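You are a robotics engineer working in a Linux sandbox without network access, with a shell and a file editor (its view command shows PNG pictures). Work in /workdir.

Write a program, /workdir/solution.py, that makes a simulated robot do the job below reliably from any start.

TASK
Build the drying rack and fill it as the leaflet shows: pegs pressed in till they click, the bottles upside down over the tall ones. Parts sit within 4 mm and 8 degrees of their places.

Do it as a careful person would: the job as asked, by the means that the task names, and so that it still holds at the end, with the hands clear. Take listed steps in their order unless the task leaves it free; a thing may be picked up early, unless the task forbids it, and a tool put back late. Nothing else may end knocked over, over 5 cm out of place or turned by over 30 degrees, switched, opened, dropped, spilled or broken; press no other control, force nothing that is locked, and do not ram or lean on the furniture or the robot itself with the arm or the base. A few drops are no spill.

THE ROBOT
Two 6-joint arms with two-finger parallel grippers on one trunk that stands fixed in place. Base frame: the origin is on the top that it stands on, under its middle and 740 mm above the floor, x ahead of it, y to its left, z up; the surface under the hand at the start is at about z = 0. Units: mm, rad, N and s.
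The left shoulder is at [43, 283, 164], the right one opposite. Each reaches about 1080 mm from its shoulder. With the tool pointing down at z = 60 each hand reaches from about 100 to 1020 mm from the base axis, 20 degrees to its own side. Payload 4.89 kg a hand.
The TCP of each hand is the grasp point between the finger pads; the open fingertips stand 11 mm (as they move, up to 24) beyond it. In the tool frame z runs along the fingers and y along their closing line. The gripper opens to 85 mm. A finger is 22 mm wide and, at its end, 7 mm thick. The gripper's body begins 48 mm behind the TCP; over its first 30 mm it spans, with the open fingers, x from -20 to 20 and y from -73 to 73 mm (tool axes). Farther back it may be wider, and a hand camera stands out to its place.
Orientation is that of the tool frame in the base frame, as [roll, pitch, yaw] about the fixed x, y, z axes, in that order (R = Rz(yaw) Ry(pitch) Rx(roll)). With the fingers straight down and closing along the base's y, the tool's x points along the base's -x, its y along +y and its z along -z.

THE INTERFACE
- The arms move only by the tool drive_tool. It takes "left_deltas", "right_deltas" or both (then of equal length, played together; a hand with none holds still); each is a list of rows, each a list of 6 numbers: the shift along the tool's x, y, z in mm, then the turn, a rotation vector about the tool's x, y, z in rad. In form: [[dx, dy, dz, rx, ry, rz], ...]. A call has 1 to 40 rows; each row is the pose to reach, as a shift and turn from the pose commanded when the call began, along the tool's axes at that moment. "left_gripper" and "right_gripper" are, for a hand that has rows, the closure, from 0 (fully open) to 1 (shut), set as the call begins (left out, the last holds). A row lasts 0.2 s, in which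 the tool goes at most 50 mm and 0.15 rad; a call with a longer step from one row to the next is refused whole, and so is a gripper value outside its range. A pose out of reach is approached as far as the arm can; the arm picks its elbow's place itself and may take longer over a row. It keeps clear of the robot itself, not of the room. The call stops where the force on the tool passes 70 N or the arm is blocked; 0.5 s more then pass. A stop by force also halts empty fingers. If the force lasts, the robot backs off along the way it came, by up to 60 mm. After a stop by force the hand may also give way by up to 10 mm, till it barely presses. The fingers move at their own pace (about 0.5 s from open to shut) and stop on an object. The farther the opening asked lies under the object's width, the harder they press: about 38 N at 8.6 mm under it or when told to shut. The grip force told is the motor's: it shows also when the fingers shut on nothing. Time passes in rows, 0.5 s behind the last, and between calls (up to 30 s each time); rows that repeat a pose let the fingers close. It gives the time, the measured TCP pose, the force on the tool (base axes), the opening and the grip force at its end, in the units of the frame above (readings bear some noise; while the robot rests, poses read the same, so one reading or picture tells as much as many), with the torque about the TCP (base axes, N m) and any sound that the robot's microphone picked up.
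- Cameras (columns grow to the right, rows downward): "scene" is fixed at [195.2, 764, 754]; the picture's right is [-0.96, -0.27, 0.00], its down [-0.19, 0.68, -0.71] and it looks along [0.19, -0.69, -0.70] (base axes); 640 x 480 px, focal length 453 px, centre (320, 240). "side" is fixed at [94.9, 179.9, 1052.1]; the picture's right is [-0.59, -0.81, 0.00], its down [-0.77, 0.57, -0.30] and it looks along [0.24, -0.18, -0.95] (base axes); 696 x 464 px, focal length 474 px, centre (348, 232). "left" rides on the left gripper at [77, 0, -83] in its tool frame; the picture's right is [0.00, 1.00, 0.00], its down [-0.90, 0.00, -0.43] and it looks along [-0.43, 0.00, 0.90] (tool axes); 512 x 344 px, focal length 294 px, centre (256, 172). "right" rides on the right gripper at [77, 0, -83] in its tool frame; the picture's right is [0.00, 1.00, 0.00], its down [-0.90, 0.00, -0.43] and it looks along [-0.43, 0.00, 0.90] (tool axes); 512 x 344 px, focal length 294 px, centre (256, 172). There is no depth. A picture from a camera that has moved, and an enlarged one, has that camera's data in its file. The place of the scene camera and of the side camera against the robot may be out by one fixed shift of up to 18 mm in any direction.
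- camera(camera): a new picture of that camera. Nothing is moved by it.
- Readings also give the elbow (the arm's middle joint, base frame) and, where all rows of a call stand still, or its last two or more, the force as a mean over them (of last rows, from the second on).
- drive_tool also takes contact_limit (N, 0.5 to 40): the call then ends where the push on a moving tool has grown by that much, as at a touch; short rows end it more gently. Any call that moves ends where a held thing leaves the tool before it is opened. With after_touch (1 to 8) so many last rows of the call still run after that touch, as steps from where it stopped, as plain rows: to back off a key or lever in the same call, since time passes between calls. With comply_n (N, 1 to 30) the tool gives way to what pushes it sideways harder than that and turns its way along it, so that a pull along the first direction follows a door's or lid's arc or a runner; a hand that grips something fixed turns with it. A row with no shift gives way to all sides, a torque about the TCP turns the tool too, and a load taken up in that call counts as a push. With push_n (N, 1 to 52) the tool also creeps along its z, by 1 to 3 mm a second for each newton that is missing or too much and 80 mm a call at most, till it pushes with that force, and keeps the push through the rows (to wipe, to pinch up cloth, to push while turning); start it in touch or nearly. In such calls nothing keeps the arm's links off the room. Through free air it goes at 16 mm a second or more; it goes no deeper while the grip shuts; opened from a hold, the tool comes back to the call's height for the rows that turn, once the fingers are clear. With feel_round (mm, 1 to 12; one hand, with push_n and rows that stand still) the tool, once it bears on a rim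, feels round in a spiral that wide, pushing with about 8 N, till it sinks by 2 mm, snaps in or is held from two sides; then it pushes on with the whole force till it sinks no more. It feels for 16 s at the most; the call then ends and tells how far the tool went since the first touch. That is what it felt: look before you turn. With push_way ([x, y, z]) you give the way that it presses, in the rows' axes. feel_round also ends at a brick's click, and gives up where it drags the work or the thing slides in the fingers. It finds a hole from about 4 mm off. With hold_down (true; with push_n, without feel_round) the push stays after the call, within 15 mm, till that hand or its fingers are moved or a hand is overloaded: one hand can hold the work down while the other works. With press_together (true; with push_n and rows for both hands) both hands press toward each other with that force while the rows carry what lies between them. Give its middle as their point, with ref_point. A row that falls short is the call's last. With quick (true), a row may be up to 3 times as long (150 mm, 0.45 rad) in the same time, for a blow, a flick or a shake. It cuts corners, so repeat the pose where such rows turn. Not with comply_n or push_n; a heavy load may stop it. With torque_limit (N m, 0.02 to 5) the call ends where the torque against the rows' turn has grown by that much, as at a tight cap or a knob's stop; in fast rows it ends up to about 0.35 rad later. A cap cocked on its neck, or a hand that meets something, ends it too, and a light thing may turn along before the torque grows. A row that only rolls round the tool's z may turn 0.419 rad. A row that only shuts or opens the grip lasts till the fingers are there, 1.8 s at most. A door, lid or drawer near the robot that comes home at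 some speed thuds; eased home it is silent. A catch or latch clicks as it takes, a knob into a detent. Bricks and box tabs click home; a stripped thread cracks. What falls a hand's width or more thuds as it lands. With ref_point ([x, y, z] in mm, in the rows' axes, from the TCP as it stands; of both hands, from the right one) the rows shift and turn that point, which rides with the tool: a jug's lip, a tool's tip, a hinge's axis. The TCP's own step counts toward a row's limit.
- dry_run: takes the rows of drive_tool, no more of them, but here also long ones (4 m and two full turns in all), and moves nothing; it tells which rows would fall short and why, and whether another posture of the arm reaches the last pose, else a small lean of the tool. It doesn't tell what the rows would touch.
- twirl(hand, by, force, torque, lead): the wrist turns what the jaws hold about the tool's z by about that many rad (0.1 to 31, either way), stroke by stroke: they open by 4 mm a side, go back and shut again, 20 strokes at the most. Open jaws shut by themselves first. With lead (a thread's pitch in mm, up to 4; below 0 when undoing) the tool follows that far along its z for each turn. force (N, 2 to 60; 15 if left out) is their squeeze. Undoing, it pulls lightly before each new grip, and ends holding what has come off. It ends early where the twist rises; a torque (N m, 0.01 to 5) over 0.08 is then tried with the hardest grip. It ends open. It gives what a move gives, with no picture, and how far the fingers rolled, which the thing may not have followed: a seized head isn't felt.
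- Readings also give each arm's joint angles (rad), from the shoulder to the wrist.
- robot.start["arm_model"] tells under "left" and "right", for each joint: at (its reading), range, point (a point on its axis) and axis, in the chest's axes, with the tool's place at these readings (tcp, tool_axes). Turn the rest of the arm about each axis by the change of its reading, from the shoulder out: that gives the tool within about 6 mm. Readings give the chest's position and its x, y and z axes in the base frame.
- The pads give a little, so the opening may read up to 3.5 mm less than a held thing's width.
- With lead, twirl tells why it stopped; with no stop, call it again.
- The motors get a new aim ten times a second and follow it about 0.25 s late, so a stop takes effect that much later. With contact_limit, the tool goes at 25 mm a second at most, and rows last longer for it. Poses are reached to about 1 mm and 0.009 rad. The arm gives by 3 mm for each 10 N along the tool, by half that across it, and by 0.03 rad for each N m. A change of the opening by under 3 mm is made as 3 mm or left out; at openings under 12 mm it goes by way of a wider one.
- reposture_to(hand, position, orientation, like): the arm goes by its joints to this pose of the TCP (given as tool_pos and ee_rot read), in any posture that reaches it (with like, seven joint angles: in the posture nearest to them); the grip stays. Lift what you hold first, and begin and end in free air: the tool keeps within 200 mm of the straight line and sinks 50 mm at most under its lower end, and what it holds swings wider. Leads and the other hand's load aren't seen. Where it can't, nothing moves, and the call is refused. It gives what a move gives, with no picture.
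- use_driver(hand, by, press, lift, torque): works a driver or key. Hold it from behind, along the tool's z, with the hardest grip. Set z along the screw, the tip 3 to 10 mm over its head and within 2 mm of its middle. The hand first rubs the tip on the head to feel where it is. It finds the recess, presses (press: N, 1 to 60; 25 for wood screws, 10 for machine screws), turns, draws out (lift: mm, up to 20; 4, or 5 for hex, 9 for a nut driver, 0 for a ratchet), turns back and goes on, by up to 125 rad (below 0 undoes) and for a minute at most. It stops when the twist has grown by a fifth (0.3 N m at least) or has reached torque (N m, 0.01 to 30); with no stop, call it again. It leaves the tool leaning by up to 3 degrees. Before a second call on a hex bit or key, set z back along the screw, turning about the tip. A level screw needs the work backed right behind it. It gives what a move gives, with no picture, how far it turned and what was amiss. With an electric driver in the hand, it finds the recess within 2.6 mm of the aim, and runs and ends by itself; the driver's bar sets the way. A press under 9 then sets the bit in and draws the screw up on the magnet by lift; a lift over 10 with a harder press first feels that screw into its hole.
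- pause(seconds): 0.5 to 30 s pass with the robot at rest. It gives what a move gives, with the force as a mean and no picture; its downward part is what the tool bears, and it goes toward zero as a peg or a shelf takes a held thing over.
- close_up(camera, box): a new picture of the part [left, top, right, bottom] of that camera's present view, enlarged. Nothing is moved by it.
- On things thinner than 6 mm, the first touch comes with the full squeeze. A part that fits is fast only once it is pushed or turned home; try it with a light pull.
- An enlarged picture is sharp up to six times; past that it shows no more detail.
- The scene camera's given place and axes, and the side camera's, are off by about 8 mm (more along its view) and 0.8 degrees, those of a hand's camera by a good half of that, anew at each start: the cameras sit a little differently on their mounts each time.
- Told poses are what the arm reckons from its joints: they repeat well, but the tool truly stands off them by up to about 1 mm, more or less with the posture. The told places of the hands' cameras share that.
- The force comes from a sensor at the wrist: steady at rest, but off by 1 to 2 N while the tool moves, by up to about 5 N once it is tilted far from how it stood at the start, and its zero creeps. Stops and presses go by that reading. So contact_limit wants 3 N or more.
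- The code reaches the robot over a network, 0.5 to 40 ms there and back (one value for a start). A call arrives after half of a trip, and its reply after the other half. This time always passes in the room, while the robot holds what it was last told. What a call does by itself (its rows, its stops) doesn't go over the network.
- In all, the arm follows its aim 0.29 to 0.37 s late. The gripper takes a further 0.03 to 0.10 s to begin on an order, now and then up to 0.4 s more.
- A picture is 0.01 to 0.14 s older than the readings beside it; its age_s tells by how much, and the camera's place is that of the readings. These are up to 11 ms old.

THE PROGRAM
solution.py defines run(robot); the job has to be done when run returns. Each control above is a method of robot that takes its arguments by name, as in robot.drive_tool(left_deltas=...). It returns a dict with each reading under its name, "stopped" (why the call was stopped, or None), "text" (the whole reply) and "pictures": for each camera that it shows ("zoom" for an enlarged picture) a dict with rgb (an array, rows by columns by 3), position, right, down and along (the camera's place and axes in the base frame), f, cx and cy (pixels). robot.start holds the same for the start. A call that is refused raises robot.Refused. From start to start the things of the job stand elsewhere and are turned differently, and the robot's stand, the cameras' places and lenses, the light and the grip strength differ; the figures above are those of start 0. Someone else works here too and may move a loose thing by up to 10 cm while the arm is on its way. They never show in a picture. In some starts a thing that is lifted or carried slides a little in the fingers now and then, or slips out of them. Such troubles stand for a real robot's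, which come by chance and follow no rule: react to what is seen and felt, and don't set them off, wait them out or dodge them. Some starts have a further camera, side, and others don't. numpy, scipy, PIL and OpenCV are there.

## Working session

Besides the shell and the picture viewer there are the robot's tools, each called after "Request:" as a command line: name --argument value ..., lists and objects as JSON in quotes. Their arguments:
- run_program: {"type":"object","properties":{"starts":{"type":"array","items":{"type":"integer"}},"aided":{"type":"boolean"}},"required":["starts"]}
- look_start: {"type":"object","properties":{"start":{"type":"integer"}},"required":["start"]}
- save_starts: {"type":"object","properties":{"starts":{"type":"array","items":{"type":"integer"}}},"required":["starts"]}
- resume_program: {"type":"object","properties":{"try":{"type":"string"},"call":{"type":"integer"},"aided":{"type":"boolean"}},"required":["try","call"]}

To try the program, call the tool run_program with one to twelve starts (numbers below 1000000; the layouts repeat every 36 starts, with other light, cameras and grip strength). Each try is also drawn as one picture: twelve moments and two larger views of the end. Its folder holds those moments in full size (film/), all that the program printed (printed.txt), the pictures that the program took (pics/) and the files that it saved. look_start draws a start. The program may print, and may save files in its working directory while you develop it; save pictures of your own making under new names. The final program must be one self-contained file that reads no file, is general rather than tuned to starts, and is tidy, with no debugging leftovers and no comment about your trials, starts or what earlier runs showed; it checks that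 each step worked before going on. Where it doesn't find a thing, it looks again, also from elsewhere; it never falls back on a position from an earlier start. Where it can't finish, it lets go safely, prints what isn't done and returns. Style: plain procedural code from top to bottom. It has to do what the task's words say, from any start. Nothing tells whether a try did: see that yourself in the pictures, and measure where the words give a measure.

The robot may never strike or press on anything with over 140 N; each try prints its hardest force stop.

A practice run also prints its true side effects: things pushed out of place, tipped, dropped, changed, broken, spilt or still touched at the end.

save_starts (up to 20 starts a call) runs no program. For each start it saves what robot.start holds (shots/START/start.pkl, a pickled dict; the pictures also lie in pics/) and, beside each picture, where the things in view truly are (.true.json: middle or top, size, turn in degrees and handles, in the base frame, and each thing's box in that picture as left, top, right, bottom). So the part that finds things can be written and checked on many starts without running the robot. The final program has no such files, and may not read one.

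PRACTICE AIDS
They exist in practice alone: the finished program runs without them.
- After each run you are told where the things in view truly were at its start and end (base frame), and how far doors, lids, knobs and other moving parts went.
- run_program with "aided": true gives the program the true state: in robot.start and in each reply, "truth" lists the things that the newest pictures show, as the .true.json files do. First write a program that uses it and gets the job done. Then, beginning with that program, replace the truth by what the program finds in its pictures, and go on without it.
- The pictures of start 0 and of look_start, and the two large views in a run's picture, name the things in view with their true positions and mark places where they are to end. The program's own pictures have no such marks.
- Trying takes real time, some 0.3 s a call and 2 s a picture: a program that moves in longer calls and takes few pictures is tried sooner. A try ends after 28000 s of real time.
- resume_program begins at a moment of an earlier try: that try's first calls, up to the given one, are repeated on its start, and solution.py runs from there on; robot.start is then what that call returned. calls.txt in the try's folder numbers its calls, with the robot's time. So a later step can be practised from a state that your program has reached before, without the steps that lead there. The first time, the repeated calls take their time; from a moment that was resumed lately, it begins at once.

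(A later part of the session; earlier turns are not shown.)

```bash
cd /workdir && cat dev/p6_handling.py
```

```text
# ---------------------------------------------------------------- looking round

def look_at(hand, thing):
    if thing["kind"] == "deck":
        return wide_view(hand)
    return near_view(hand, corners(part_solids(thing)[0]))


def unlike(views):
    """A dislike for camera poses that are turned like those of these views."""
    def dislike(lenses):
        turns = [np.linalg.norm(steps(view["mount"], lenses)[1], axis=1) for view in views]
        return 8 * np.maximum(1.6 - np.min(turns, 0), 0) if views else 0
    return dislike


def look_round():
    """Scan one part of the table after another, beginning where a part was last lost."""
    spots, lost, job["lost"] = SEARCH_SPOTS, job["lost"], None
    if lost is not None:
        spots = [lost[:2]] + sorted(spots, key=lambda spot: np.linalg.norm(spot - lost[:2]))
    for tilt, (x, y) in itertools.product((0, 35, 55), spots):
        for hand in HANDS if y > 0 else HANDS[::-1]:
            if look_from(hand, (x, y, 0), 430, tilt):
                scan(wide_view(hand))
                yield
                break


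def survey(least, kinds):
    """Look round till the place of every part of these kinds is known."""
    needed = collections.Counter(kind for kind, _ in STEPS if kind in kinds)
    for count, _ in zip(range(1, 2 * len(SEARCH_SPOTS)), look_round()):
        things = job["things"] + [load for load in job["load"].values() if load]
        if count >= least and not needed - collections.Counter(thing["kind"] for thing in things):
            break


def look_closely(hand, thing):
    """Look at a loose part from the side, and make sure which way round it is."""
    axis = thing["pose"][:3, 2]
    if look_from(hand, place_of(thing), 230, 35, lambda lenses: 6 * np.abs(lenses[:, :3, 2] @ axis)):
        scan(wide_view(hand))
    if thing["kind"] == "holder" and look_from(hand, place_of(thing), 230, 45,
                                               lambda lenses: -12 * np.abs(lenses[:, :3, 2] @ axis)):
        scan(wide_view(hand))
    if thing["views"]:
        thing.update(right_way_round(thing, thing["views"]))


def find_workplace():
    """Find the tray with both cameras, and from it the board, the furniture and the leaflet."""
    job["fixtures"] = [box(np.eye(4), spans) for spans in UNEXPLORED]
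    views, trays = [], []
    for hand in HANDS:
        spots = [(330, -mirror(hand)[1] * y) for y in (150, 0, -150, 350, -350)]
        while spots:
            if look_from(hand, np.r_[spots.pop(0), 0], 500, 0):
                view = wide_view(hand)
                tray = find_tray(view)
                if tray is not None:
                    balance_colours(view, tray)
                    views.append(view)
                    trays.append(tray)
                    break
    if not trays:
        raise Trouble("the tray was not found")
    tray = fit(trays[0], views, (10, 6, 4), (30, 30, 4, 0.001))
    tray["pose"][2, 3] = 0
    set_fixtures(tray)
    job["things"] = [tray]
    leaflet = find_leaflet(views, tray)
    if leaflet is None:
        job["fixtures"].append(box(tray["pose"], ((205, 410), (-330, 330), (0, 285))))
    else:
        job["things"].append(leaflet)
    for view in views:
        scan(view)


def calibrate(hand):
    """Learn how a camera sits on its mount from views of the deck from all round."""
    deck, views, before = known("deck")[0], [], job["correction"][hand]
    for distance, tilt in ((250, 0), (250, 30), (250, 30), (380, 0), (250, 30), (300, 15), (280, 30)):
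        if look_from(hand, place_of(deck), distance, tilt, unlike(views)):
            views.append(wide_view(hand))
        if len(views) > 3:
            doubt = (30, 30, 10, 0.05) if "views" in deck else (30, 30, 0.25, 0.001)
            found = fit(deck, views, (12, 10, 8, 5, 3, 2, 1.2, 1.2), doubt, calibrating=True)
            views = [view for view in views if fit(found, [view], (1.2,))["match"] > 0.65]
            if len(views) > 3:
                deck.update(found)
                job["calibrated"].add(hand)
                return
            job["correction"][hand] = before
    if "views" in deck:
        forget(deck)
    raise Trouble(f"the {hand} camera could not be calibrated")


def measure_tray(hand):
    tray = known("tray")[0]
    for distance in (300, 350, 400):
        if look_from(hand, place_of(tray), distance, 0):
            found = fit(tray, [wide_view(hand)], (12, 8, 5, 3, 2, 1.2), (30, 30, 0.1, 0.001))
            if is_clear(found):
                tray.update(found)
                set_fixtures(tray)
                return


# ---------------------------------------------------------------- handling

def carried_over(pose, old, new):
    """A pose that goes along with a part from its old pose to its new one, but not with a spin of a round part."""
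    ends = [thing["pose"] for thing in (old, new)]
    if new["kind"] != "deck":
        ends[1] = frame(ends[1][:3, 3], ends[1][:3, 2], ends[0][:3, 0])
    return ends[1] @ np.linalg.inv(ends[0]) @ pose


def agrees(one, other, mm, degrees):
    """Whether two poses of a part are that near to each other."""
    shift, rotation = steps(one["pose"], other["pose"])
    apart = angle(one["pose"][:3, 2], other["pose"][:3, 2])
    return np.linalg.norm(shift) < mm and (np.degrees(np.linalg.norm(rotation)) if one["kind"] == "deck" else apart) < degrees


def is_gripped(hand, kind, grip):
    if kind == "seal":
        return job["now"][hand + "_grip_force"] > 1.0
    return -4.5 < gap(hand) - width_in(kind, grip) < 3


def close_on(hand, pose, kind, grip):
    """Shut the fingers if they have reached their pose; tells whether they hold the part."""
    if np.linalg.norm((tool(hand) - pose)[:3, 3]) > 3:
        return False
    set_gap(hand, max(width_in(kind, grip) - SQUEEZE[kind], 0))
    return is_gripped(hand, kind, grip)


def in_grip(hand, thing):
    """The pose of a part in the frame of the tool, where the pads have brought it into the middle between them."""
    grip = np.linalg.inv(tool(hand)) @ thing["pose"]
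    if thing["kind"] == "deck":
        return grip
    return frame(grip[:3, 3] * (1, 0, 1), grip[:3, 2] * ((0, 1, 0) if abs(grip[1, 2]) > 0.7 else (1, 0, 1)))


def note_grip(hand, thing):
    job["load"][hand] = {"kind": thing["kind"], "grip": in_grip(hand, thing)}


def lose(thing, why):
    """Give up what is known of the place of a part."""
    forget(thing)
    job["lost"] = place_of(thing)
    raise Trouble(f"the {thing['kind']} {why}")


def check_hold(hand):
    part = held(hand)
    if not is_gripped(hand, part["kind"], job["load"][hand]["grip"]):
        job["load"][hand] = None
        lose(part, f"has slipped out of the {hand} hand")


def find_in_hand(hand, views):
    """The part that a hand holds, wherever it may have slid between the pads; or None."""
    expected, pivot = held(hand), tool(hand) @ turn(0 * Z, 12 * Z)
    best = fit(expected, views, (6, 4, 3, 2, 1.2, 1.2), (10, 10, 10, 0.2))
    for swing, slide in itertools.product((0, -0.3, 0.3, -0.6, 0.6), (0, 10, 20)):
        if best["match"] > 0.65:
            break
        pose = shifted(pivot @ turn(swing * Y) @ np.linalg.inv(pivot) @ expected["pose"], -slide * Z)
        found = fit(dict(expected, pose=pose), views, (8, 6, 4, 3, 2, 1.2, 1.2), (10, 10, 10, 0.2))
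        best = found if found["match"] > best["match"] + 0.03 else best
    return best if best["match"] > 0.45 else None


def check_grip(hand, closely=False):
    """Make sure that a part has not slid in the fingers. If in doubt, the other hand looks at it from the side."""
    check_hold(hand)
    expected, watcher = held(hand), OTHER[hand]
    if expected["kind"] == "seal":
        return
    views = [look_at(hand, expected)]
    found = fit(expected, views, (4, 2, 1.2, 1.2), (2, 2, 2, 0.05))
    if expected["kind"] != "deck":
        mm, degrees = (1.3, 1.5) if expected["kind"] in TIGHT else (2, 3)
        if not closely and found["match"] > 0.55 and agrees(expected, found, mm, degrees):
            return
        across = tool(hand)[:3, 1]
        if look_from(watcher, place_of(expected), 220, 65, lambda lenses: -8 * np.abs(lenses[:, :3, 2] @ across)):
            views.append(near_view(watcher, corners(part_solids(expected)[0]), 30))
    found = find_in_hand(hand, views)
    if found is None:
        lay_aside(hand)
        raise Trouble(f"it is not clear how the {expected['kind']} lies in the {hand} hand")
    note_grip(hand, found)
    if not agrees(expected, held(hand), 2.5, 3):
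        raise Trouble(f"the {expected['kind']} has slid in the {hand} hand")


def in_the_way(kind, target):
    """The loose parts of a kind that lie where one of them is to go."""
    solids, balls = part_solids({"kind": kind, "pose": target}), part_balls({"kind": kind})
    return [part for part in loose(kind) if (distances(apply(part["pose"], balls[:, :3]), solids) < balls[:, 3]).any()]


def choose(kind, target):
    """A loose part of a kind, and the way to take it; the table is searched if there is none."""
    for _ in itertools.chain([None], look_round()):
        parts, last_resort = in_the_way(kind, target) or loose(kind), None
        for thing in sorted(parts, key=lambda thing: np.linalg.norm(place_of(thing) - target[:3, 3])):
            way = plan(thing, target)
            if way is not None and way["use"] != "lay aside":
                return thing, way
            last_resort = last_resort or way and (thing, way)
        if last_resort:
            return last_resort
        for thing in parts:
            forget(thing)
            job["lost"] = place_of(thing)
    raise Impasse(f"no {kind} was found that can be taken")


def choose_with_care(kind, seat):
    """The same, after the hand that is to take the part has had a close look at it."""
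    thing, way = choose(kind, place_for(kind, seat))
    for _ in range(4):
        seen, hand = thing, way["hand"]
        if hand not in job["calibrated"]:
            calibrate(hand)
            measure_tray(hand)
        look_closely(hand, thing)
        if not any(part is seen for part in loose()):
            lose(seen, "is no longer where it was")
        thing, way = choose(kind, place_for(kind, seat))
        if thing is seen and way["hand"] == hand:
            break
    return thing, way


def take(kind, seat):
    """Pick up a part of a kind."""
    thing, way = choose_with_care(kind, seat)
    hand, pose, planned = way["hand"], way["pose"], dict(thing)
    views, before = [view for view in thing["views"] if view["hand"] == hand][-2:], {id(part) for part in loose()}
    job["failed"].append((hand, pose))
    travel(hand, way["joints"][-1], way["opening"], way["parked"])
    scan(wide_view(hand))
    new = [solid for part in loose() if id(part) not in before for solid in part_solids(part)]
    if leeway(hand, way["joints"], way["opening"], new)[:, 0].min() < 0:
        raise Trouble(f"something is in the way to the {kind}")
    for is_near in (False, True):
        path = lead_in(pose, LEAD_IN[kind])
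        halfway = np.argmax(np.linalg.norm((path - pose)[:, :3, 3], axis=1) > 45)
        if is_near:
            creep(hand, path[:halfway - 1:-1])
        views.append(look_at(hand, thing))
        if fit(thing, views[-1:], (4, 2, 1.5), (4, 4, 3, 0.1))["match"] < 0.5:
            lose(thing, "is no longer where it was")
        thing.update(fit(thing, views, (3, 2, 1.2, 1.2)), views=views[-2:])
        pose = carried_over(way["pose"], planned, thing)
    if "peg" in kind:
        thing.update(right_way_round(thing, views))
    if not agrees(planned, thing, 4, 8):
        job["failed"].pop()
        raise Trouble(f"the {kind} lies otherwise than it seemed")
    path = lead_in(pose, LEAD_IN[kind])
    align(hand, path[halfway])
    creep(hand, path[halfway - 1::-1])
    if not close_on(hand, pose, kind, way["grip"]):
        set_gap(hand, way["opening"])
        lose(thing, "was missed by the fingers")
    forget(thing)
    note_grip(hand, thing)
    move(hand, lead_in(tool(hand), LEAD_IN[kind])[1:])
    check_hold(hand)


def hand_over(giver, meeting):
    """Pass a part to the other hand."""
    taker, kind = OTHER[giver], job["load"][giver]["kind"]
    travel(giver, meeting["giver"], None, aside(giver, meeting["giver"], gap(giver)))
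    travel(taker, meeting["taker"], meeting["opening"])
    check_hold(giver)
    expected = held(giver)
    found = find_in_hand(giver, [look_at(giver, expected), look_at(taker, expected)])
    if found is None or not agrees(expected, found, 4, 5):
        check_grip(giver, closely=True)
        raise Trouble(f"the {kind} was not clearly seen in the {giver} hand")
    found["pose"] = frame(place_of(found), (tool(giver) @ in_grip(giver, found))[:3, 2])
    pose = carried_over(tool(giver) @ meeting["relative"], expected, found)
    align(taker, shifted(pose, -55 * pose[:3, 2]))
    creep(taker, [pose])
    check_hold(giver)
    if not close_on(taker, pose, kind, meeting["grip"]):
        set_gap(taker, meeting["opening"])
        move(taker, [shifted(pose, -70 * pose[:3, 2])])
        raise Trouble(f"the {taker} hand has missed the {kind}")
    note_grip(taker, found)
    job["load"][giver] = None
    set_gap(giver, meeting["opening"])
    move(giver, [shifted(tool(giver), -70 * tool(giver)[:3, 2])])
    check_hold(taker)


def let_go(hand, opening):
    """Open the fingers and draw them away."""
    kind, job["load"][hand] = job["load"][hand]["kind"], None
    set_gap(hand, opening)
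    path = lead_in(tool(hand), LEAD_IN[kind])
    creep(hand, path[1:-3], 15)
    move(hand, path[-3:])


def lay_aside(hand):
    """Put a part down on a free spot, from where it can be taken afresh."""
    part = held(hand)
    way = way_to_lay_aside(hand, part["kind"], job["load"][hand]["grip"])
    if way is None:
        raise Trouble(f"there is no room to put the {part['kind']} down")
    travel(hand, way["joints"][-1], None, way["parked"])
    creep(hand, list(lead_in(way["pose"], 40)[::-1]) + [shifted(way["pose"], -3 * Z)], 4)
    check_hold(hand)
    job["lost"] = place_of(held(hand))
    let_go(hand, way["opening"])


# ---------------------------------------------------------------- putting parts in

def place_for(kind, seat):
    """The pose of a part in the finished rack."""
    if kind == "deck":
        return shifted(known("tray")[0]["pose"], DECK_LEVEL * Z)
    return known("deck")[0]["pose"] @ frame((*seat, LENGTH[kind] / 2 + 3 * (kind == "brush")))


def is_placed(kind, seat):
    return any(thing.get("seat") == seat for thing in known(kind))


def refit_deck(view):
    """The deck has a little play in the tray, and takes the parts on it along. It may also have been lifted out."""
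    deck = known("deck")[0]
    level = fit(deck, [view], (5, 3, 2, 1.2), (3, 3, 0.1, 0.001))
    free = fit(deck, [view], (12, 10, 8, 5, 3, 2, 1.2), (20, 20, 8, 0.1))
    is_lifted = is_clear(free) and free["match"] > level["match"] + 0.15 and not agrees(level, free, 3, 1.5)
    if is_lifted or level["match"] > 0.5 and level["in sight"] > 0.15:
        deck.update(free if is_lifted else level)
        for part in job["things"]:
            if "seat" in part and part is not deck:
                part["pose"] = place_for(part["kind"], part["seat"])
    if is_lifted:
        del deck["seat"]
        deck["views"] = [view]
        raise Trouble("the deck has come out of the tray")


def is_seated(kind, seat, view):
    """Whether a part shows upright in its place."""
    if kind != "deck":
        refit_deck(view)
    part = {"kind": kind, "pose": place_for(kind, seat)}
    found = fit(part, [view], (4, 2, 1.2, 1.2), (4, 4, 0.3, 0.005))
    return found["match"] > 0.5 and found["in sight"] > 0.25 and agrees(part, found, 3, 3)


def press(hand, force, over=None, **options):
    """Push the tool straight down with a force. The arm gives way sideways under it, unless it is kept over a point."""
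    pose = tool(hand)
    offset = np.zeros(3) if over is None else (over - pose[:3, 3]) * (1, 1, 0)
    rows = [shifted(pose, min(row / 3, 1) * offset) for row in range(1, 7)]
    drive(hand, rows, push_n=force, push_way=(-pose[2, :3]).tolist(), **options)


def press_home(hand, over):
    """Press ever harder till there is a click or the fingers have slid down to the deck, and then ease off."""
    for force in (17, 24, 31, 38, 45, 52):
        if not job["clicked"] and finger_room(tool(hand)[None], gap(hand), part_solids(known("deck")[0]))[0] > 1:
            press(hand, force, over)
    for force in (14, 3):
        press(hand, force, over)


def press_on_top(hand, peg):
    """Right a peg that stands loose in its socket, and press it home with the tips of the shut fingers."""
    half = LENGTH[peg["kind"]] / 2
    view = look_at(hand, peg)
    found = fit(dict(peg, pose=shifted(peg["pose"], DETENT * Z)), [view], (6, 4, 3, 2, 1.2), (4, 4, 0.5, 0.2))
    top, home = apply(found["pose"], [half * Z])[0], place_of(peg) + half * Z
    for heading in sorted(ROUND, key=lambda heading: -heading @ tool(hand)[:3, 0]):
        path = lead_in(frame(top + fingertip(0) * Z, -Z, heading), 25)
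        way = reaches(hand, path, 0.0, room_solids())
        if way is not None:
            set_gap(hand, 0)
            travel(hand, way[0][-1], None, way[1])
            align(hand, path[-4])
            if not creep(hand, [shifted(path[0], -(DETENT + 3) * Z)]):
                press(hand, 5)
                press(hand, 5, home)
                press_home(hand, home)
            return move(hand, lead_in(tool(hand), 25)[-4:])


def lower(hand, pose):
    """Lower a part into its place, which the tool has reached at this pose; tells whether it has gone in."""
    kind = job["load"][hand]["kind"]
    job["clicked"] = False
    creep(hand, [shifted(pose, -4 * Z)])
    over = tool(hand)[:3, 3]
    enough = max(pose[2, 3] + SEATED[kind], over[2] - 1 if "peg" in kind else 0)

    def is_in():
        check_hold(hand)
        return tool(hand)[2, 3] < enough

    if "peg" in kind:
        press(hand, 10, over)
    if kind in TIGHT and not is_in():
        press(hand, 10, feel_round=4)
        press(hand, 3)
        over = tool(hand)[:3, 3]
    if "peg" not in kind:
        return is_in()
    if not is_in():
        press(hand, 20, over)
        press(hand, 3, over)
    if not job["clicked"] and not (is_in() and tool(hand)[2, 3] > pose[2, 3] + 1):
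        return False
    press_home(hand, over)
    return True


def put(hand, seat, way):
    """Bring the part that a hand holds to its place, let it go, and make sure that it sits there."""
    kind = job["load"][hand]["kind"]
    travel(hand, way["joints"][-1], None, way["parked"])
    check_grip(hand, closely="balked" in job["load"][hand])
    if kind != "deck":
        refit_deck(wide_view(hand))
    part = {"kind": kind, "pose": place_for(kind, seat), "seat": seat}
    pose = carried_over(way["pose"], {"pose": way["pose"] @ job["load"][hand]["grip"]}, part)
    pose = shifted(pose, RELEASE[kind] * Z)
    path = lead_in(pose, LEAD_IN[kind])
    move(hand, path[:-5:-1])
    align(hand, path[-4])
    if not lower(hand, pose):
        job["load"][hand]["balked"] = True
        move(hand, lead_in(tool(hand), LEAD_IN[kind])[-4:])
        lose(part, "does not go into its place")
    let_go(hand, way["opening"])
    if "peg" in kind:
        for _ in range(2):
            if not job["clicked"]:
                press_on_top(hand, part)
        is_done = job["clicked"]
    else:
        is_done = (is_seated(kind, seat, wide_view(hand))
                   or look_from(hand, place_of(part), 260, 30) and is_seated(kind, seat, wide_view(hand)))
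    if not is_done:
        lose(part, "does not sit as it should")
    job["things"].append(dict(part, pose=place_for(kind, seat)))
    job["failed"] = []


# ---------------------------------------------------------------- the job

def withdraw():
    """After a trouble, bring the hands up and take note of a part that has slipped out."""
    for hand in HANDS:
        if job["load"][hand] is not None:
            check_hold(hand)
    for hand in HANDS:
        if tool(hand)[2, 3] < 110:
            creep(hand, lead_in(tool(hand), 40)[1:], 15)


def advance(kind, seat):
    """Do the next thing that brings a part of a kind nearer to its seat."""
    if job["lost"] is not None:
        survey(1, [kind])
    hand = next((hand for hand in HANDS if job["load"][hand] is not None), None)
    if hand is None:
        return take(kind, seat)
    load, target = job["load"][hand], place_for(kind, seat)
    if load["kind"] != kind or in_the_way(kind, target) or width_in(kind, load["grip"]) != WIDTH[kind]:
        return lay_aside(hand)
    if angle(load["grip"][:3, 2], -Z) < 60:
        way = next(ways_to_put(hand, kind, load["grip"], target), None)
        if way is not None:
            return put(hand, seat, way)
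    meeting = None if kind in RINGS + ("deck",) else way_to_hand_over(hand, kind, load["grip"], target)
    return lay_aside(hand) if meeting is None else hand_over(hand, meeting)


def attempt(step, *arguments):
    """Try a step; tells whether it went without trouble."""
    try:
        if job["troubled"]:
            withdraw()
        job["troubled"] = False
        step(*arguments)
    except (Trouble, job["robot"].Refused) as trouble:
        print(f"Trouble: {trouble}.")
        job["troubled"] = True
    return not job["troubled"]


def persist(step, *arguments):
    if not any(attempt(step, *arguments) for _ in range(4)):
        raise Impasse("a step has failed again and again")


def undone(steps_to_do=STEPS):
    return [step for step in steps_to_do if not is_placed(*step)]


def install(steps_to_do):
    """Work on the first step that is not done, till all are."""
    tries = collections.Counter()
    while undone(steps_to_do):
        step = undone(steps_to_do)[0]
        tries[step] += 1
        if tries[step] > 24:
            raise Impasse(f"the {step[0]} could not be put in")
        attempt(advance, *step)


def inspect():
    """Look at the rack from several sides. A part that shows in its place in none of the views counts as lost."""
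    doubtful, views = [part for part in job["things"] if "seat" in part and part["kind"] not in TIGHT[:3]], []
    for hand in HANDS * 3:
        if doubtful and look_from(hand, place_of(known("deck")[0]) + 30 * Z, 300, 30, unlike(views)):
            views.append(wide_view(hand))
            doubtful = [part for part in doubtful if not is_seated(part["kind"], part["seat"], views[-1])]
    for part in doubtful:
        forget(part)
        job["lost"] = place_of(part)


def clear_hands():
    """Put down what is still held, and park the arms."""
    for hand in HANDS:
        if job["load"][hand] is not None:
            lay_aside(hand)
    for hand in HANDS:
        travel(hand, PARKED[0])


def build():
    persist(find_workplace)
    install(STEPS[:1])
    for hand in HANDS:
        persist(calibrate, hand)
    persist(survey, 8, SEATS)
    for _ in range(3):
        install(STEPS)
        persist(inspect)
        if not undone():
            break


def run(robot):
    job.clear()
    job.update(robot=robot, now=robot.start, things=[], fixtures=[], lost=None, failed=[], clicked=False,
               troubled=False, calibrated=set(), load=dict.fromkeys(HANDS), random=np.random.default_rng(0),
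               correction=dict.fromkeys(HANDS, np.eye(4)), balance=dict.fromkeys(HANDS, np.ones(3)),
               focal={hand: robot.start["pictures"][hand]["f"] for hand in HANDS})
    try:
        build()
    except Impasse as impasse:
        print(f"Stopping: {impasse}.")
    if not any(attempt(clear_hands) for _ in range(4)):
        print("Not done: the hands are not clear.")
    print(f"Not in place: {', '.join(kind for kind, _ in undone())}." if undone() else "The rack is built and filled.")
```

```bash
cd /workdir && cat dev/p3_vision.py
```

```text
# ---------------------------------------------------------------- pictures

def close_up(hand, corner, size):
    """An enlarged part of a hand camera's picture."""
    area = [float(v) for v in np.r_[corner, np.add(corner, size)]]
    return job["robot"].close_up(camera=hand, box=area)["pictures"]["zoom"]


def make_view(hand, shot, rgb):
    """A picture with its camera, and with the pixels marked that show the robot itself."""
    view = {"hand": hand, "rgb": rgb, "mount": frame(shot["position"], shot["along"], shot["right"]),
            "f": shot["f"], "centre": np.array([shot["cx"], shot["cy"]]) - 0.5, "maps": {},
            "smooth": cv2.GaussianBlur(rgb.astype(np.float32), (0, 0), 0.8)}
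    eye, shapes = camera(view)[:3, 3], []
    for arm in HANDS:
        middles, radii, limb, limbs = arm_balls(arm, posture(arm), gap(arm))
        base = np.linspace(*limbs[0, 0], 5)
        for middle, radius in zip(np.r_[middles[0, limb < 9], base], np.r_[radii[limb < 9], [LIMB_RADII[0] + 12] * 5]):
            distance = np.linalg.norm(middle - eye)
            if distance > radius + 6:
                spread = (radius + 1) / np.sqrt(distance ** 2 - (radius + 1) ** 2)
                shapes.append(apply(frame(eye, middle - eye), (distance - radius) * (spread * ROUND + Z)))
        shapes += [corners(box(tool(arm), np.add(spans, (-1.2, 1.2)))) for spans in finger_boxes(gap(arm))]
    view["depth"] = paint(view, shapes + [corners(solid) for solid in MAST[:2]])
    view["robot"] = view["depth"] > 0
    return view


def wide_view(hand):
    """All that a hand camera sees, at twice its resolution."""
    half = PICTURE / 2
    tiles = [[close_up(hand, half * (column, row), half) for column in (0, 1)] for row in (0, 1)]
    return make_view(hand, tiles[0][0], np.vstack([np.hstack([tile["rgb"] for tile in row]) for row in tiles]))


def near_view(hand, points, border=12.0):
    """A close picture of the place of some points."""
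    lens = {"hand": hand, "mount": tool(hand) @ CAMERA, "f": job["focal"][hand], "centre": PICTURE / 2}
    pixels, scale = project(lens, points)
    low = np.clip(pixels.min(0) - border / scale.min(), 0, PICTURE)
    high = np.clip(pixels.max(0) + border / scale.min(), 0, PICTURE)
    size = PICTURE * np.clip(((high - low) / PICTURE).max(), 0.25, 1)
    shot = close_up(hand, np.clip((low + high - size) / 2, 0, PICTURE - size), size)
    return make_view(hand, shot, shot["rgb"])


def camera(view):
    return view["mount"] @ job["correction"][view["hand"]]


def project(view, points):
    """Where points appear in a view, and how many mm a pixel spans there."""
    local = apply(np.linalg.inv(camera(view)), points)
    scale = np.maximum(local[..., 2], 3.0) / view["f"]
    return view["centre"] + local[..., :2] / scale[..., None], scale


def on_level(view, pixels, height):
    """The points at this height that appear at these pixels."""
    pose = camera(view)
    rays = ((np.asarray(pixels) - view["centre"]) / view["f"]) @ pose[:3, :2].T + pose[:3, 2]
    return pose[:3, 3] + rays * (height - pose[2, 3]) / np.minimum(rays[..., 2:], -0.02)


def corners(solid):
    """Points round a solid."""
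    outer = np.r_[ROUND - Z, ROUND + Z] if solid[15] else np.array(list(itertools.product((-1, 1), repeat=3)))
    return solid[:3] + (outer * solid[12:15]) @ solid[3:12].reshape(3, 3)


def paint(view, shapes):
    """For each pixel, how far ahead the nearest of some convex shapes begins that covers it; 0 where none does."""
    depth, inward = np.zeros(view["rgb"].shape[:2], np.uint16), np.linalg.inv(camera(view))
    for local in sorted((apply(inward, points) for points in shapes), key=lambda local: -local[:, 2].min()):
        if unit(local.mean(0))[2] > 0.1:
            pixels = np.clip(view["centre"] + view["f"] * local[:, :2] / np.maximum(local[:, 2:], 1), -2e4, 2e4)
            cv2.fillConvexPoly(depth, cv2.convexHull(np.int32(pixels * 8)), max(local[:, 2].min(), 1), cv2.LINE_8, 3)
    return depth


def sample(image, pixels):
    pixels = np.float32(pixels)
    return cv2.remap(image, pixels[..., 0], pixels[..., 1], cv2.INTER_LINEAR, borderMode=cv2.BORDER_REPLICATE)


def colour_map(view, colour):
    """From 0 to 1, how surely each pixel has a colour."""
    if colour not in view["maps"]:
        red, green, blue = cv2.split(view["smooth"] * np.float32(job["balance"][view["hand"]]))
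        total = red + green + blue + 12
        levels = red[::4, ::4]
        light = red / (np.median(levels[levels >= 0.4 * np.percentile(levels, 85)]) + 0.1)
        redness, yellowness = (red - green) / total, (red + green - 2 * blue) / total
        bounds = [a * redness + b * yellowness + c * light + d for a, b, c, d in COLOURS[colour]]
        doubtful = 0.5 * colour_map(view, "shaded blue") if colour == "blue" else 0
        view["maps"][colour] = np.clip(np.min(bounds, 0) + 0.5, doubtful, 1)
    return view["maps"][colour]


# ---------------------------------------------------------------- outlines

def round_outline(outline, eye, spacing):
    """Points on the visible outline of a turned part, and the outward normals of its surface there."""
    profile = np.array(outline, float)
    bore = profile[:, 1].min() if np.array_equal(profile[0], profile[-1]) else 0.0
    outer = profile[:2] if bore else profile
    if not bore:
        profile = np.r_[[(profile[0, 0], 0)], profile, [(profile[-1, 0], 0)]]
    slopes = np.diff(profile, axis=0)
    normals = unit(slopes[:, ::-1] * (-1, 1))
    away, bearing = np.hypot(*eye[:2]), np.arctan2(eye[1], eye[0])
    found = []
    for i, (start, slope, normal) in enumerate(zip(profile, slopes, normals)):
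        level = normal @ start - normal[0] * eye[2]
        if abs(level) < abs(normal[1]) * away and start[1] > bore:
            count = int(np.linalg.norm(slope) / spacing)
            for place in start + slope * ((np.arange(count) + 0.5) / max(count, 1))[:, None]:
                found += [np.r_[place, normal, side * np.arccos(level / normal[1] / away)] for side in (1, -1)]
        if start[1] > 0 and slopes[i - 1, 1] * slope[0] > slopes[i - 1, 0] * slope[1]:
            turns = np.linspace(-np.pi, np.pi, int(2 * np.pi * start[1] / spacing) + 6, endpoint=False)
            sight = np.column_stack([np.full(len(turns), eye[2]), away * np.cos(turns)]) - start
            before, after = sight @ normals[i - 1], sight @ normal
            mixed = np.abs(after)[:, None] * normals[i - 1] + np.abs(before)[:, None] * normal
            found += [np.r_[start, unit(m), t] for m, t in zip(mixed[before * after < 0], turns[before * after < 0])]
    height, radius, up, out, around = np.array(found).reshape(-1, 5).T
    outward = np.column_stack([np.cos(around + bearing), np.sin(around + bearing), 0 * around])
    points, normals = outward * radius[:, None] + np.outer(height, Z), outward * out[:, None] + np.outer(up, Z)
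    reach = np.linspace(-1, 1, 61)[:, None] * np.hypot(outer[-1, 0], 2 * outer[:, 1].max())
    rays = (points + 0.6 * normals)[:, None] + reach * unit(eye - points)[:, None]
    across = np.hypot(rays[..., 0], rays[..., 1])
    clear = ~((across >= bore) & (across < np.interp(rays[..., 2], *outer.T, left=0, right=0))).any(1)
    return points[clear], normals[clear]


def flat_outline(half, low, high, eye, spacing):
    """Points on the outline of a flat block, short of its corners, and the outward normals there."""
    points, normals = [], []
    for (across, along), side in itertools.product(((0, 1), (1, 0)), (1, -1)):
        outward, lengthwise = side * np.eye(3)[across], np.eye(3)[along]
        middle = outward * half[across] + Z * (low if eye @ outward > half[across] else high)
        normal = unit(np.cross(lengthwise, eye - middle))
        for place in np.arange(12 - half[along], half[along] - 12, spacing):
            points.append(middle + place * lengthwise)
            normals.append(normal * np.sign(normal @ outward))
    return np.array(points), np.array(normals)


def outlines(thing, eye):
    """The outlines of a thing as seen from a point of its own frame: points, normals and colour of each."""
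    kind = thing["kind"]
    if kind in BLOCKS:
        found = [flat_outline(*BLOCKS[kind], eye, 6.0) + (COLOUR[kind],)]
        for colour, sockets in (("yellow", YELLOW_SOCKETS), ("green", GREEN_SOCKETS)) if kind == "deck" else ():
            for place in np.column_stack([sockets, np.zeros(len(sockets))]):
                points, normals = round_outline(SOCKET, eye - place, 2.5)
                found.append((points + place, normals, colour))
        return found
    foot = Z * LENGTH[kind] / 2
    points, normals = round_outline(OUTLINES[kind], eye + foot, 1.2 + LENGTH[kind] / 60)
    plain = points[:, 2] < (BRISTLES if kind == "brush" else np.inf)
    found = [(points[plain] - foot, normals[plain], COLOUR[kind]), (points[~plain] - foot, normals[~plain], None)]
    for end, radius in MOUTHS.get(kind, ()):
        if eye[2] * end > LENGTH[kind] / 2 + 0.4 * np.hypot(*eye[:2]):
            ring = np.r_[ROUND, apply(turn(np.pi / 24 * Z), ROUND)] if kind in RINGS else ROUND
            points = radius * ring + end * foot
            normals = unit(np.cross(np.cross(Z, ring), eye - points))
            found.append((points, -normals * np.sign((normals * ring).sum(1))[:, None], None))
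    return found


def find_edges(thing, view, solids, reach):
    """Look across the outlines of a thing for edges, up to reach mm to either side.

    Gives the outline points that are in sight, their normals, how far outside of each the edge lies, how clear
    the edge is, and how well the colours fit on its two sides; and the share of the points that is in sight.
    """
    pose, eye = thing["pose"], camera(view)[:3, 3]
    parts = outlines(thing, apply(np.linalg.inv(pose), [eye])[0])
    points = apply(pose, np.concatenate([part[0] for part in parts]))
    normals = np.concatenate([part[1] for part in parts]) @ pose[:3, :3].T
    pixels, scale = project(view, points)
    seen = ((pixels > 4) & (pixels < np.array(view["rgb"].shape[1::-1]) - 5)).all(1)
    cover = view["depth"][tuple(np.int32(pixels[seen]).T[::-1])]
    seen[seen] = (cover == 0) | (cover > scale[seen] * view["f"])
    if seen.any():
        rays = points[seen, None] + unit(eye - points[seen])[:, None] * np.geomspace(2, 170, 36)[:, None]
        seen[seen] = distances(rays, solids).min(1) > -1.0
    if seen.sum() < 6:
        return np.zeros((0, 3)), np.zeros((0, 3)), np.zeros(0), np.zeros(0), np.zeros(0), 0.0
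    across = project(view, points + normals)[0] - pixels
    step = np.maximum(reach / 8, 0.6 * scale)
    offsets = np.arange(-12, 13)
    lines = pixels[:, None] + (step[:, None] * offsets)[..., None] * across[:, None]
    rgb = sample(view["smooth"], lines)
    change = np.linalg.norm(rgb[:, 2:] - rgb[:, :-2], axis=-1) / (rgb[:, 1:-1].mean(-1) + 25)
    inside, contrast, core = np.full((len(points), 19), 0.6), np.ones((len(points), 19)), np.zeros(len(points))
    ends = np.cumsum([len(part[0]) for part in parts])
    for (part, _, colour), end in zip(parts, ends):
        if colour and len(part):
            some = slice(end - len(part), end)
            member = sample(colour_map(view, colour), lines[some])
            inside[some] = np.maximum(member[:, :-6], member[:, 1:-5])
            contrast[some] = 1 - 0.8 * np.minimum(member[:, 6:], member[:, 5:-1])
            core[some] = sample(colour_map(view, colour), (pixels - 2.2 * across)[None, some])[0]
    peak = (change[:, 2:-2] >= change[:, 1:-3]) & (change[:, 2:-2] >= change[:, 3:-1])
    clear = change[:, 2:-2] / (change[:, 2:-2] + 0.12) * peak
    near = np.exp(-0.5 * (step[:, None] * offsets[3:-3] / np.maximum(reach, 2 * scale)[:, None]) ** 2)
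    best, rows = np.argmax(clear * (inside * contrast + 0.2) * near, 1), np.arange(len(points))
    before, top, after = [change[rows, best + k] for k in (1, 2, 3)]
    outside = (best - 9 + np.clip((after - before) / (4 * top - 2 * before - 2 * after + 1e-6), -0.5, 0.5)) * step
    fits = np.maximum(inside[rows, best], 0.6 * core) * contrast[rows, best]
    return points[seen], normals[seen], outside[seen], clear[rows, best][seen], fits[seen], seen.mean()


def fit(thing, views, reaches=(5, 3, 2, 1.2, 1.2), doubt=(30, 30, 4, 0.15), calibrating=False):
    """A copy of the thing, moved till its outlines lie on the edges in the views, with marks for that match.

    doubt tells how far it may be from its given pose: along x, y and z, and in tilt. When calibrating, the
    camera of the views is corrected along with it. The marks are "match" and "in sight", from 0 to 1.
    """
    start, thing, hand = thing["pose"], dict(thing), views[0]["hand"]
    others = [other for other in job["things"]
              if other["kind"] != thing["kind"] or np.linalg.norm(place_of(other) - start[:3, 3]) > 9]
    others += [held(arm) for arm, load in job["load"].items() if load and load["kind"] != thing["kind"]]
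    solids = job["fixtures"] + [solid for other in others for solid in part_solids(other)]
    solids = [solid for solid in solids if solid[2] + solid[14] > 12 and thing["kind"] != "leaflet"]
    mounting = np.array([8, 8, 8, 0.03, 0.03, 0.03]) * (calibrating or 1e-6)
    trust = 1 / np.r_[doubt[:3], doubt[3], doubt[3], 1.0, mounting]
    for reach in reaches:
        pose = thing["pose"]
        moved = np.r_[pose[:3, 3] - start[:3, 3], Rotation.from_matrix(pose[:3, :3] @ start[:3, :3].T).as_rotvec(),
                      np.hstack(steps(np.eye(4), job["correction"][hand])) * calibrating]
        rows, gaps, marks = [np.diag(trust)], [-trust * moved], []
        for view in views:
            points, normals, outside, clear, fits, share = find_edges(thing, view, solids, reach)
            lens, blur = camera(view), 0.45 + 0.5 * project(view, pose[None, :3, 3])[1][0]
            weight = clear * (fits + 0.2) / (1 + (outside / (0.3 * reach + 0.5 * blur)) ** 2)
            weight = np.sqrt(weight / (len(points) + 30)) * 5 / blur
            slopes = [normals, np.cross(points - pose[:3, 3], normals),
                      -normals @ lens[:3, :3], -np.cross(points - lens[:3, 3], normals) @ lens[:3, :3]]
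            rows.append(np.hstack(slopes) * weight[:, None])
            gaps.append(outside * weight)
            hits = np.minimum(clear / 0.4, 1) * (0.3 + 0.7 * np.minimum(fits / 0.6, 1))
            marks.append((hits @ np.exp(-0.5 * (outside / blur) ** 2) / (len(points) + 2), share))
        change = np.linalg.lstsq(np.vstack(rows), np.hstack(gaps), rcond=None)[0]
        thing["pose"] = turn(change[3:6], pose[:3, 3] + change[:3]) @ shifted(pose, -pose[:3, 3])
        if calibrating:
            job["correction"][hand] = job["correction"][hand] @ turn(change[9:], change[6:9])
    matches, shares = np.array(marks).T
    thing["match"], thing["in sight"] = matches @ shares / (shares.sum() + 1e-6), shares.max()
    return thing
```

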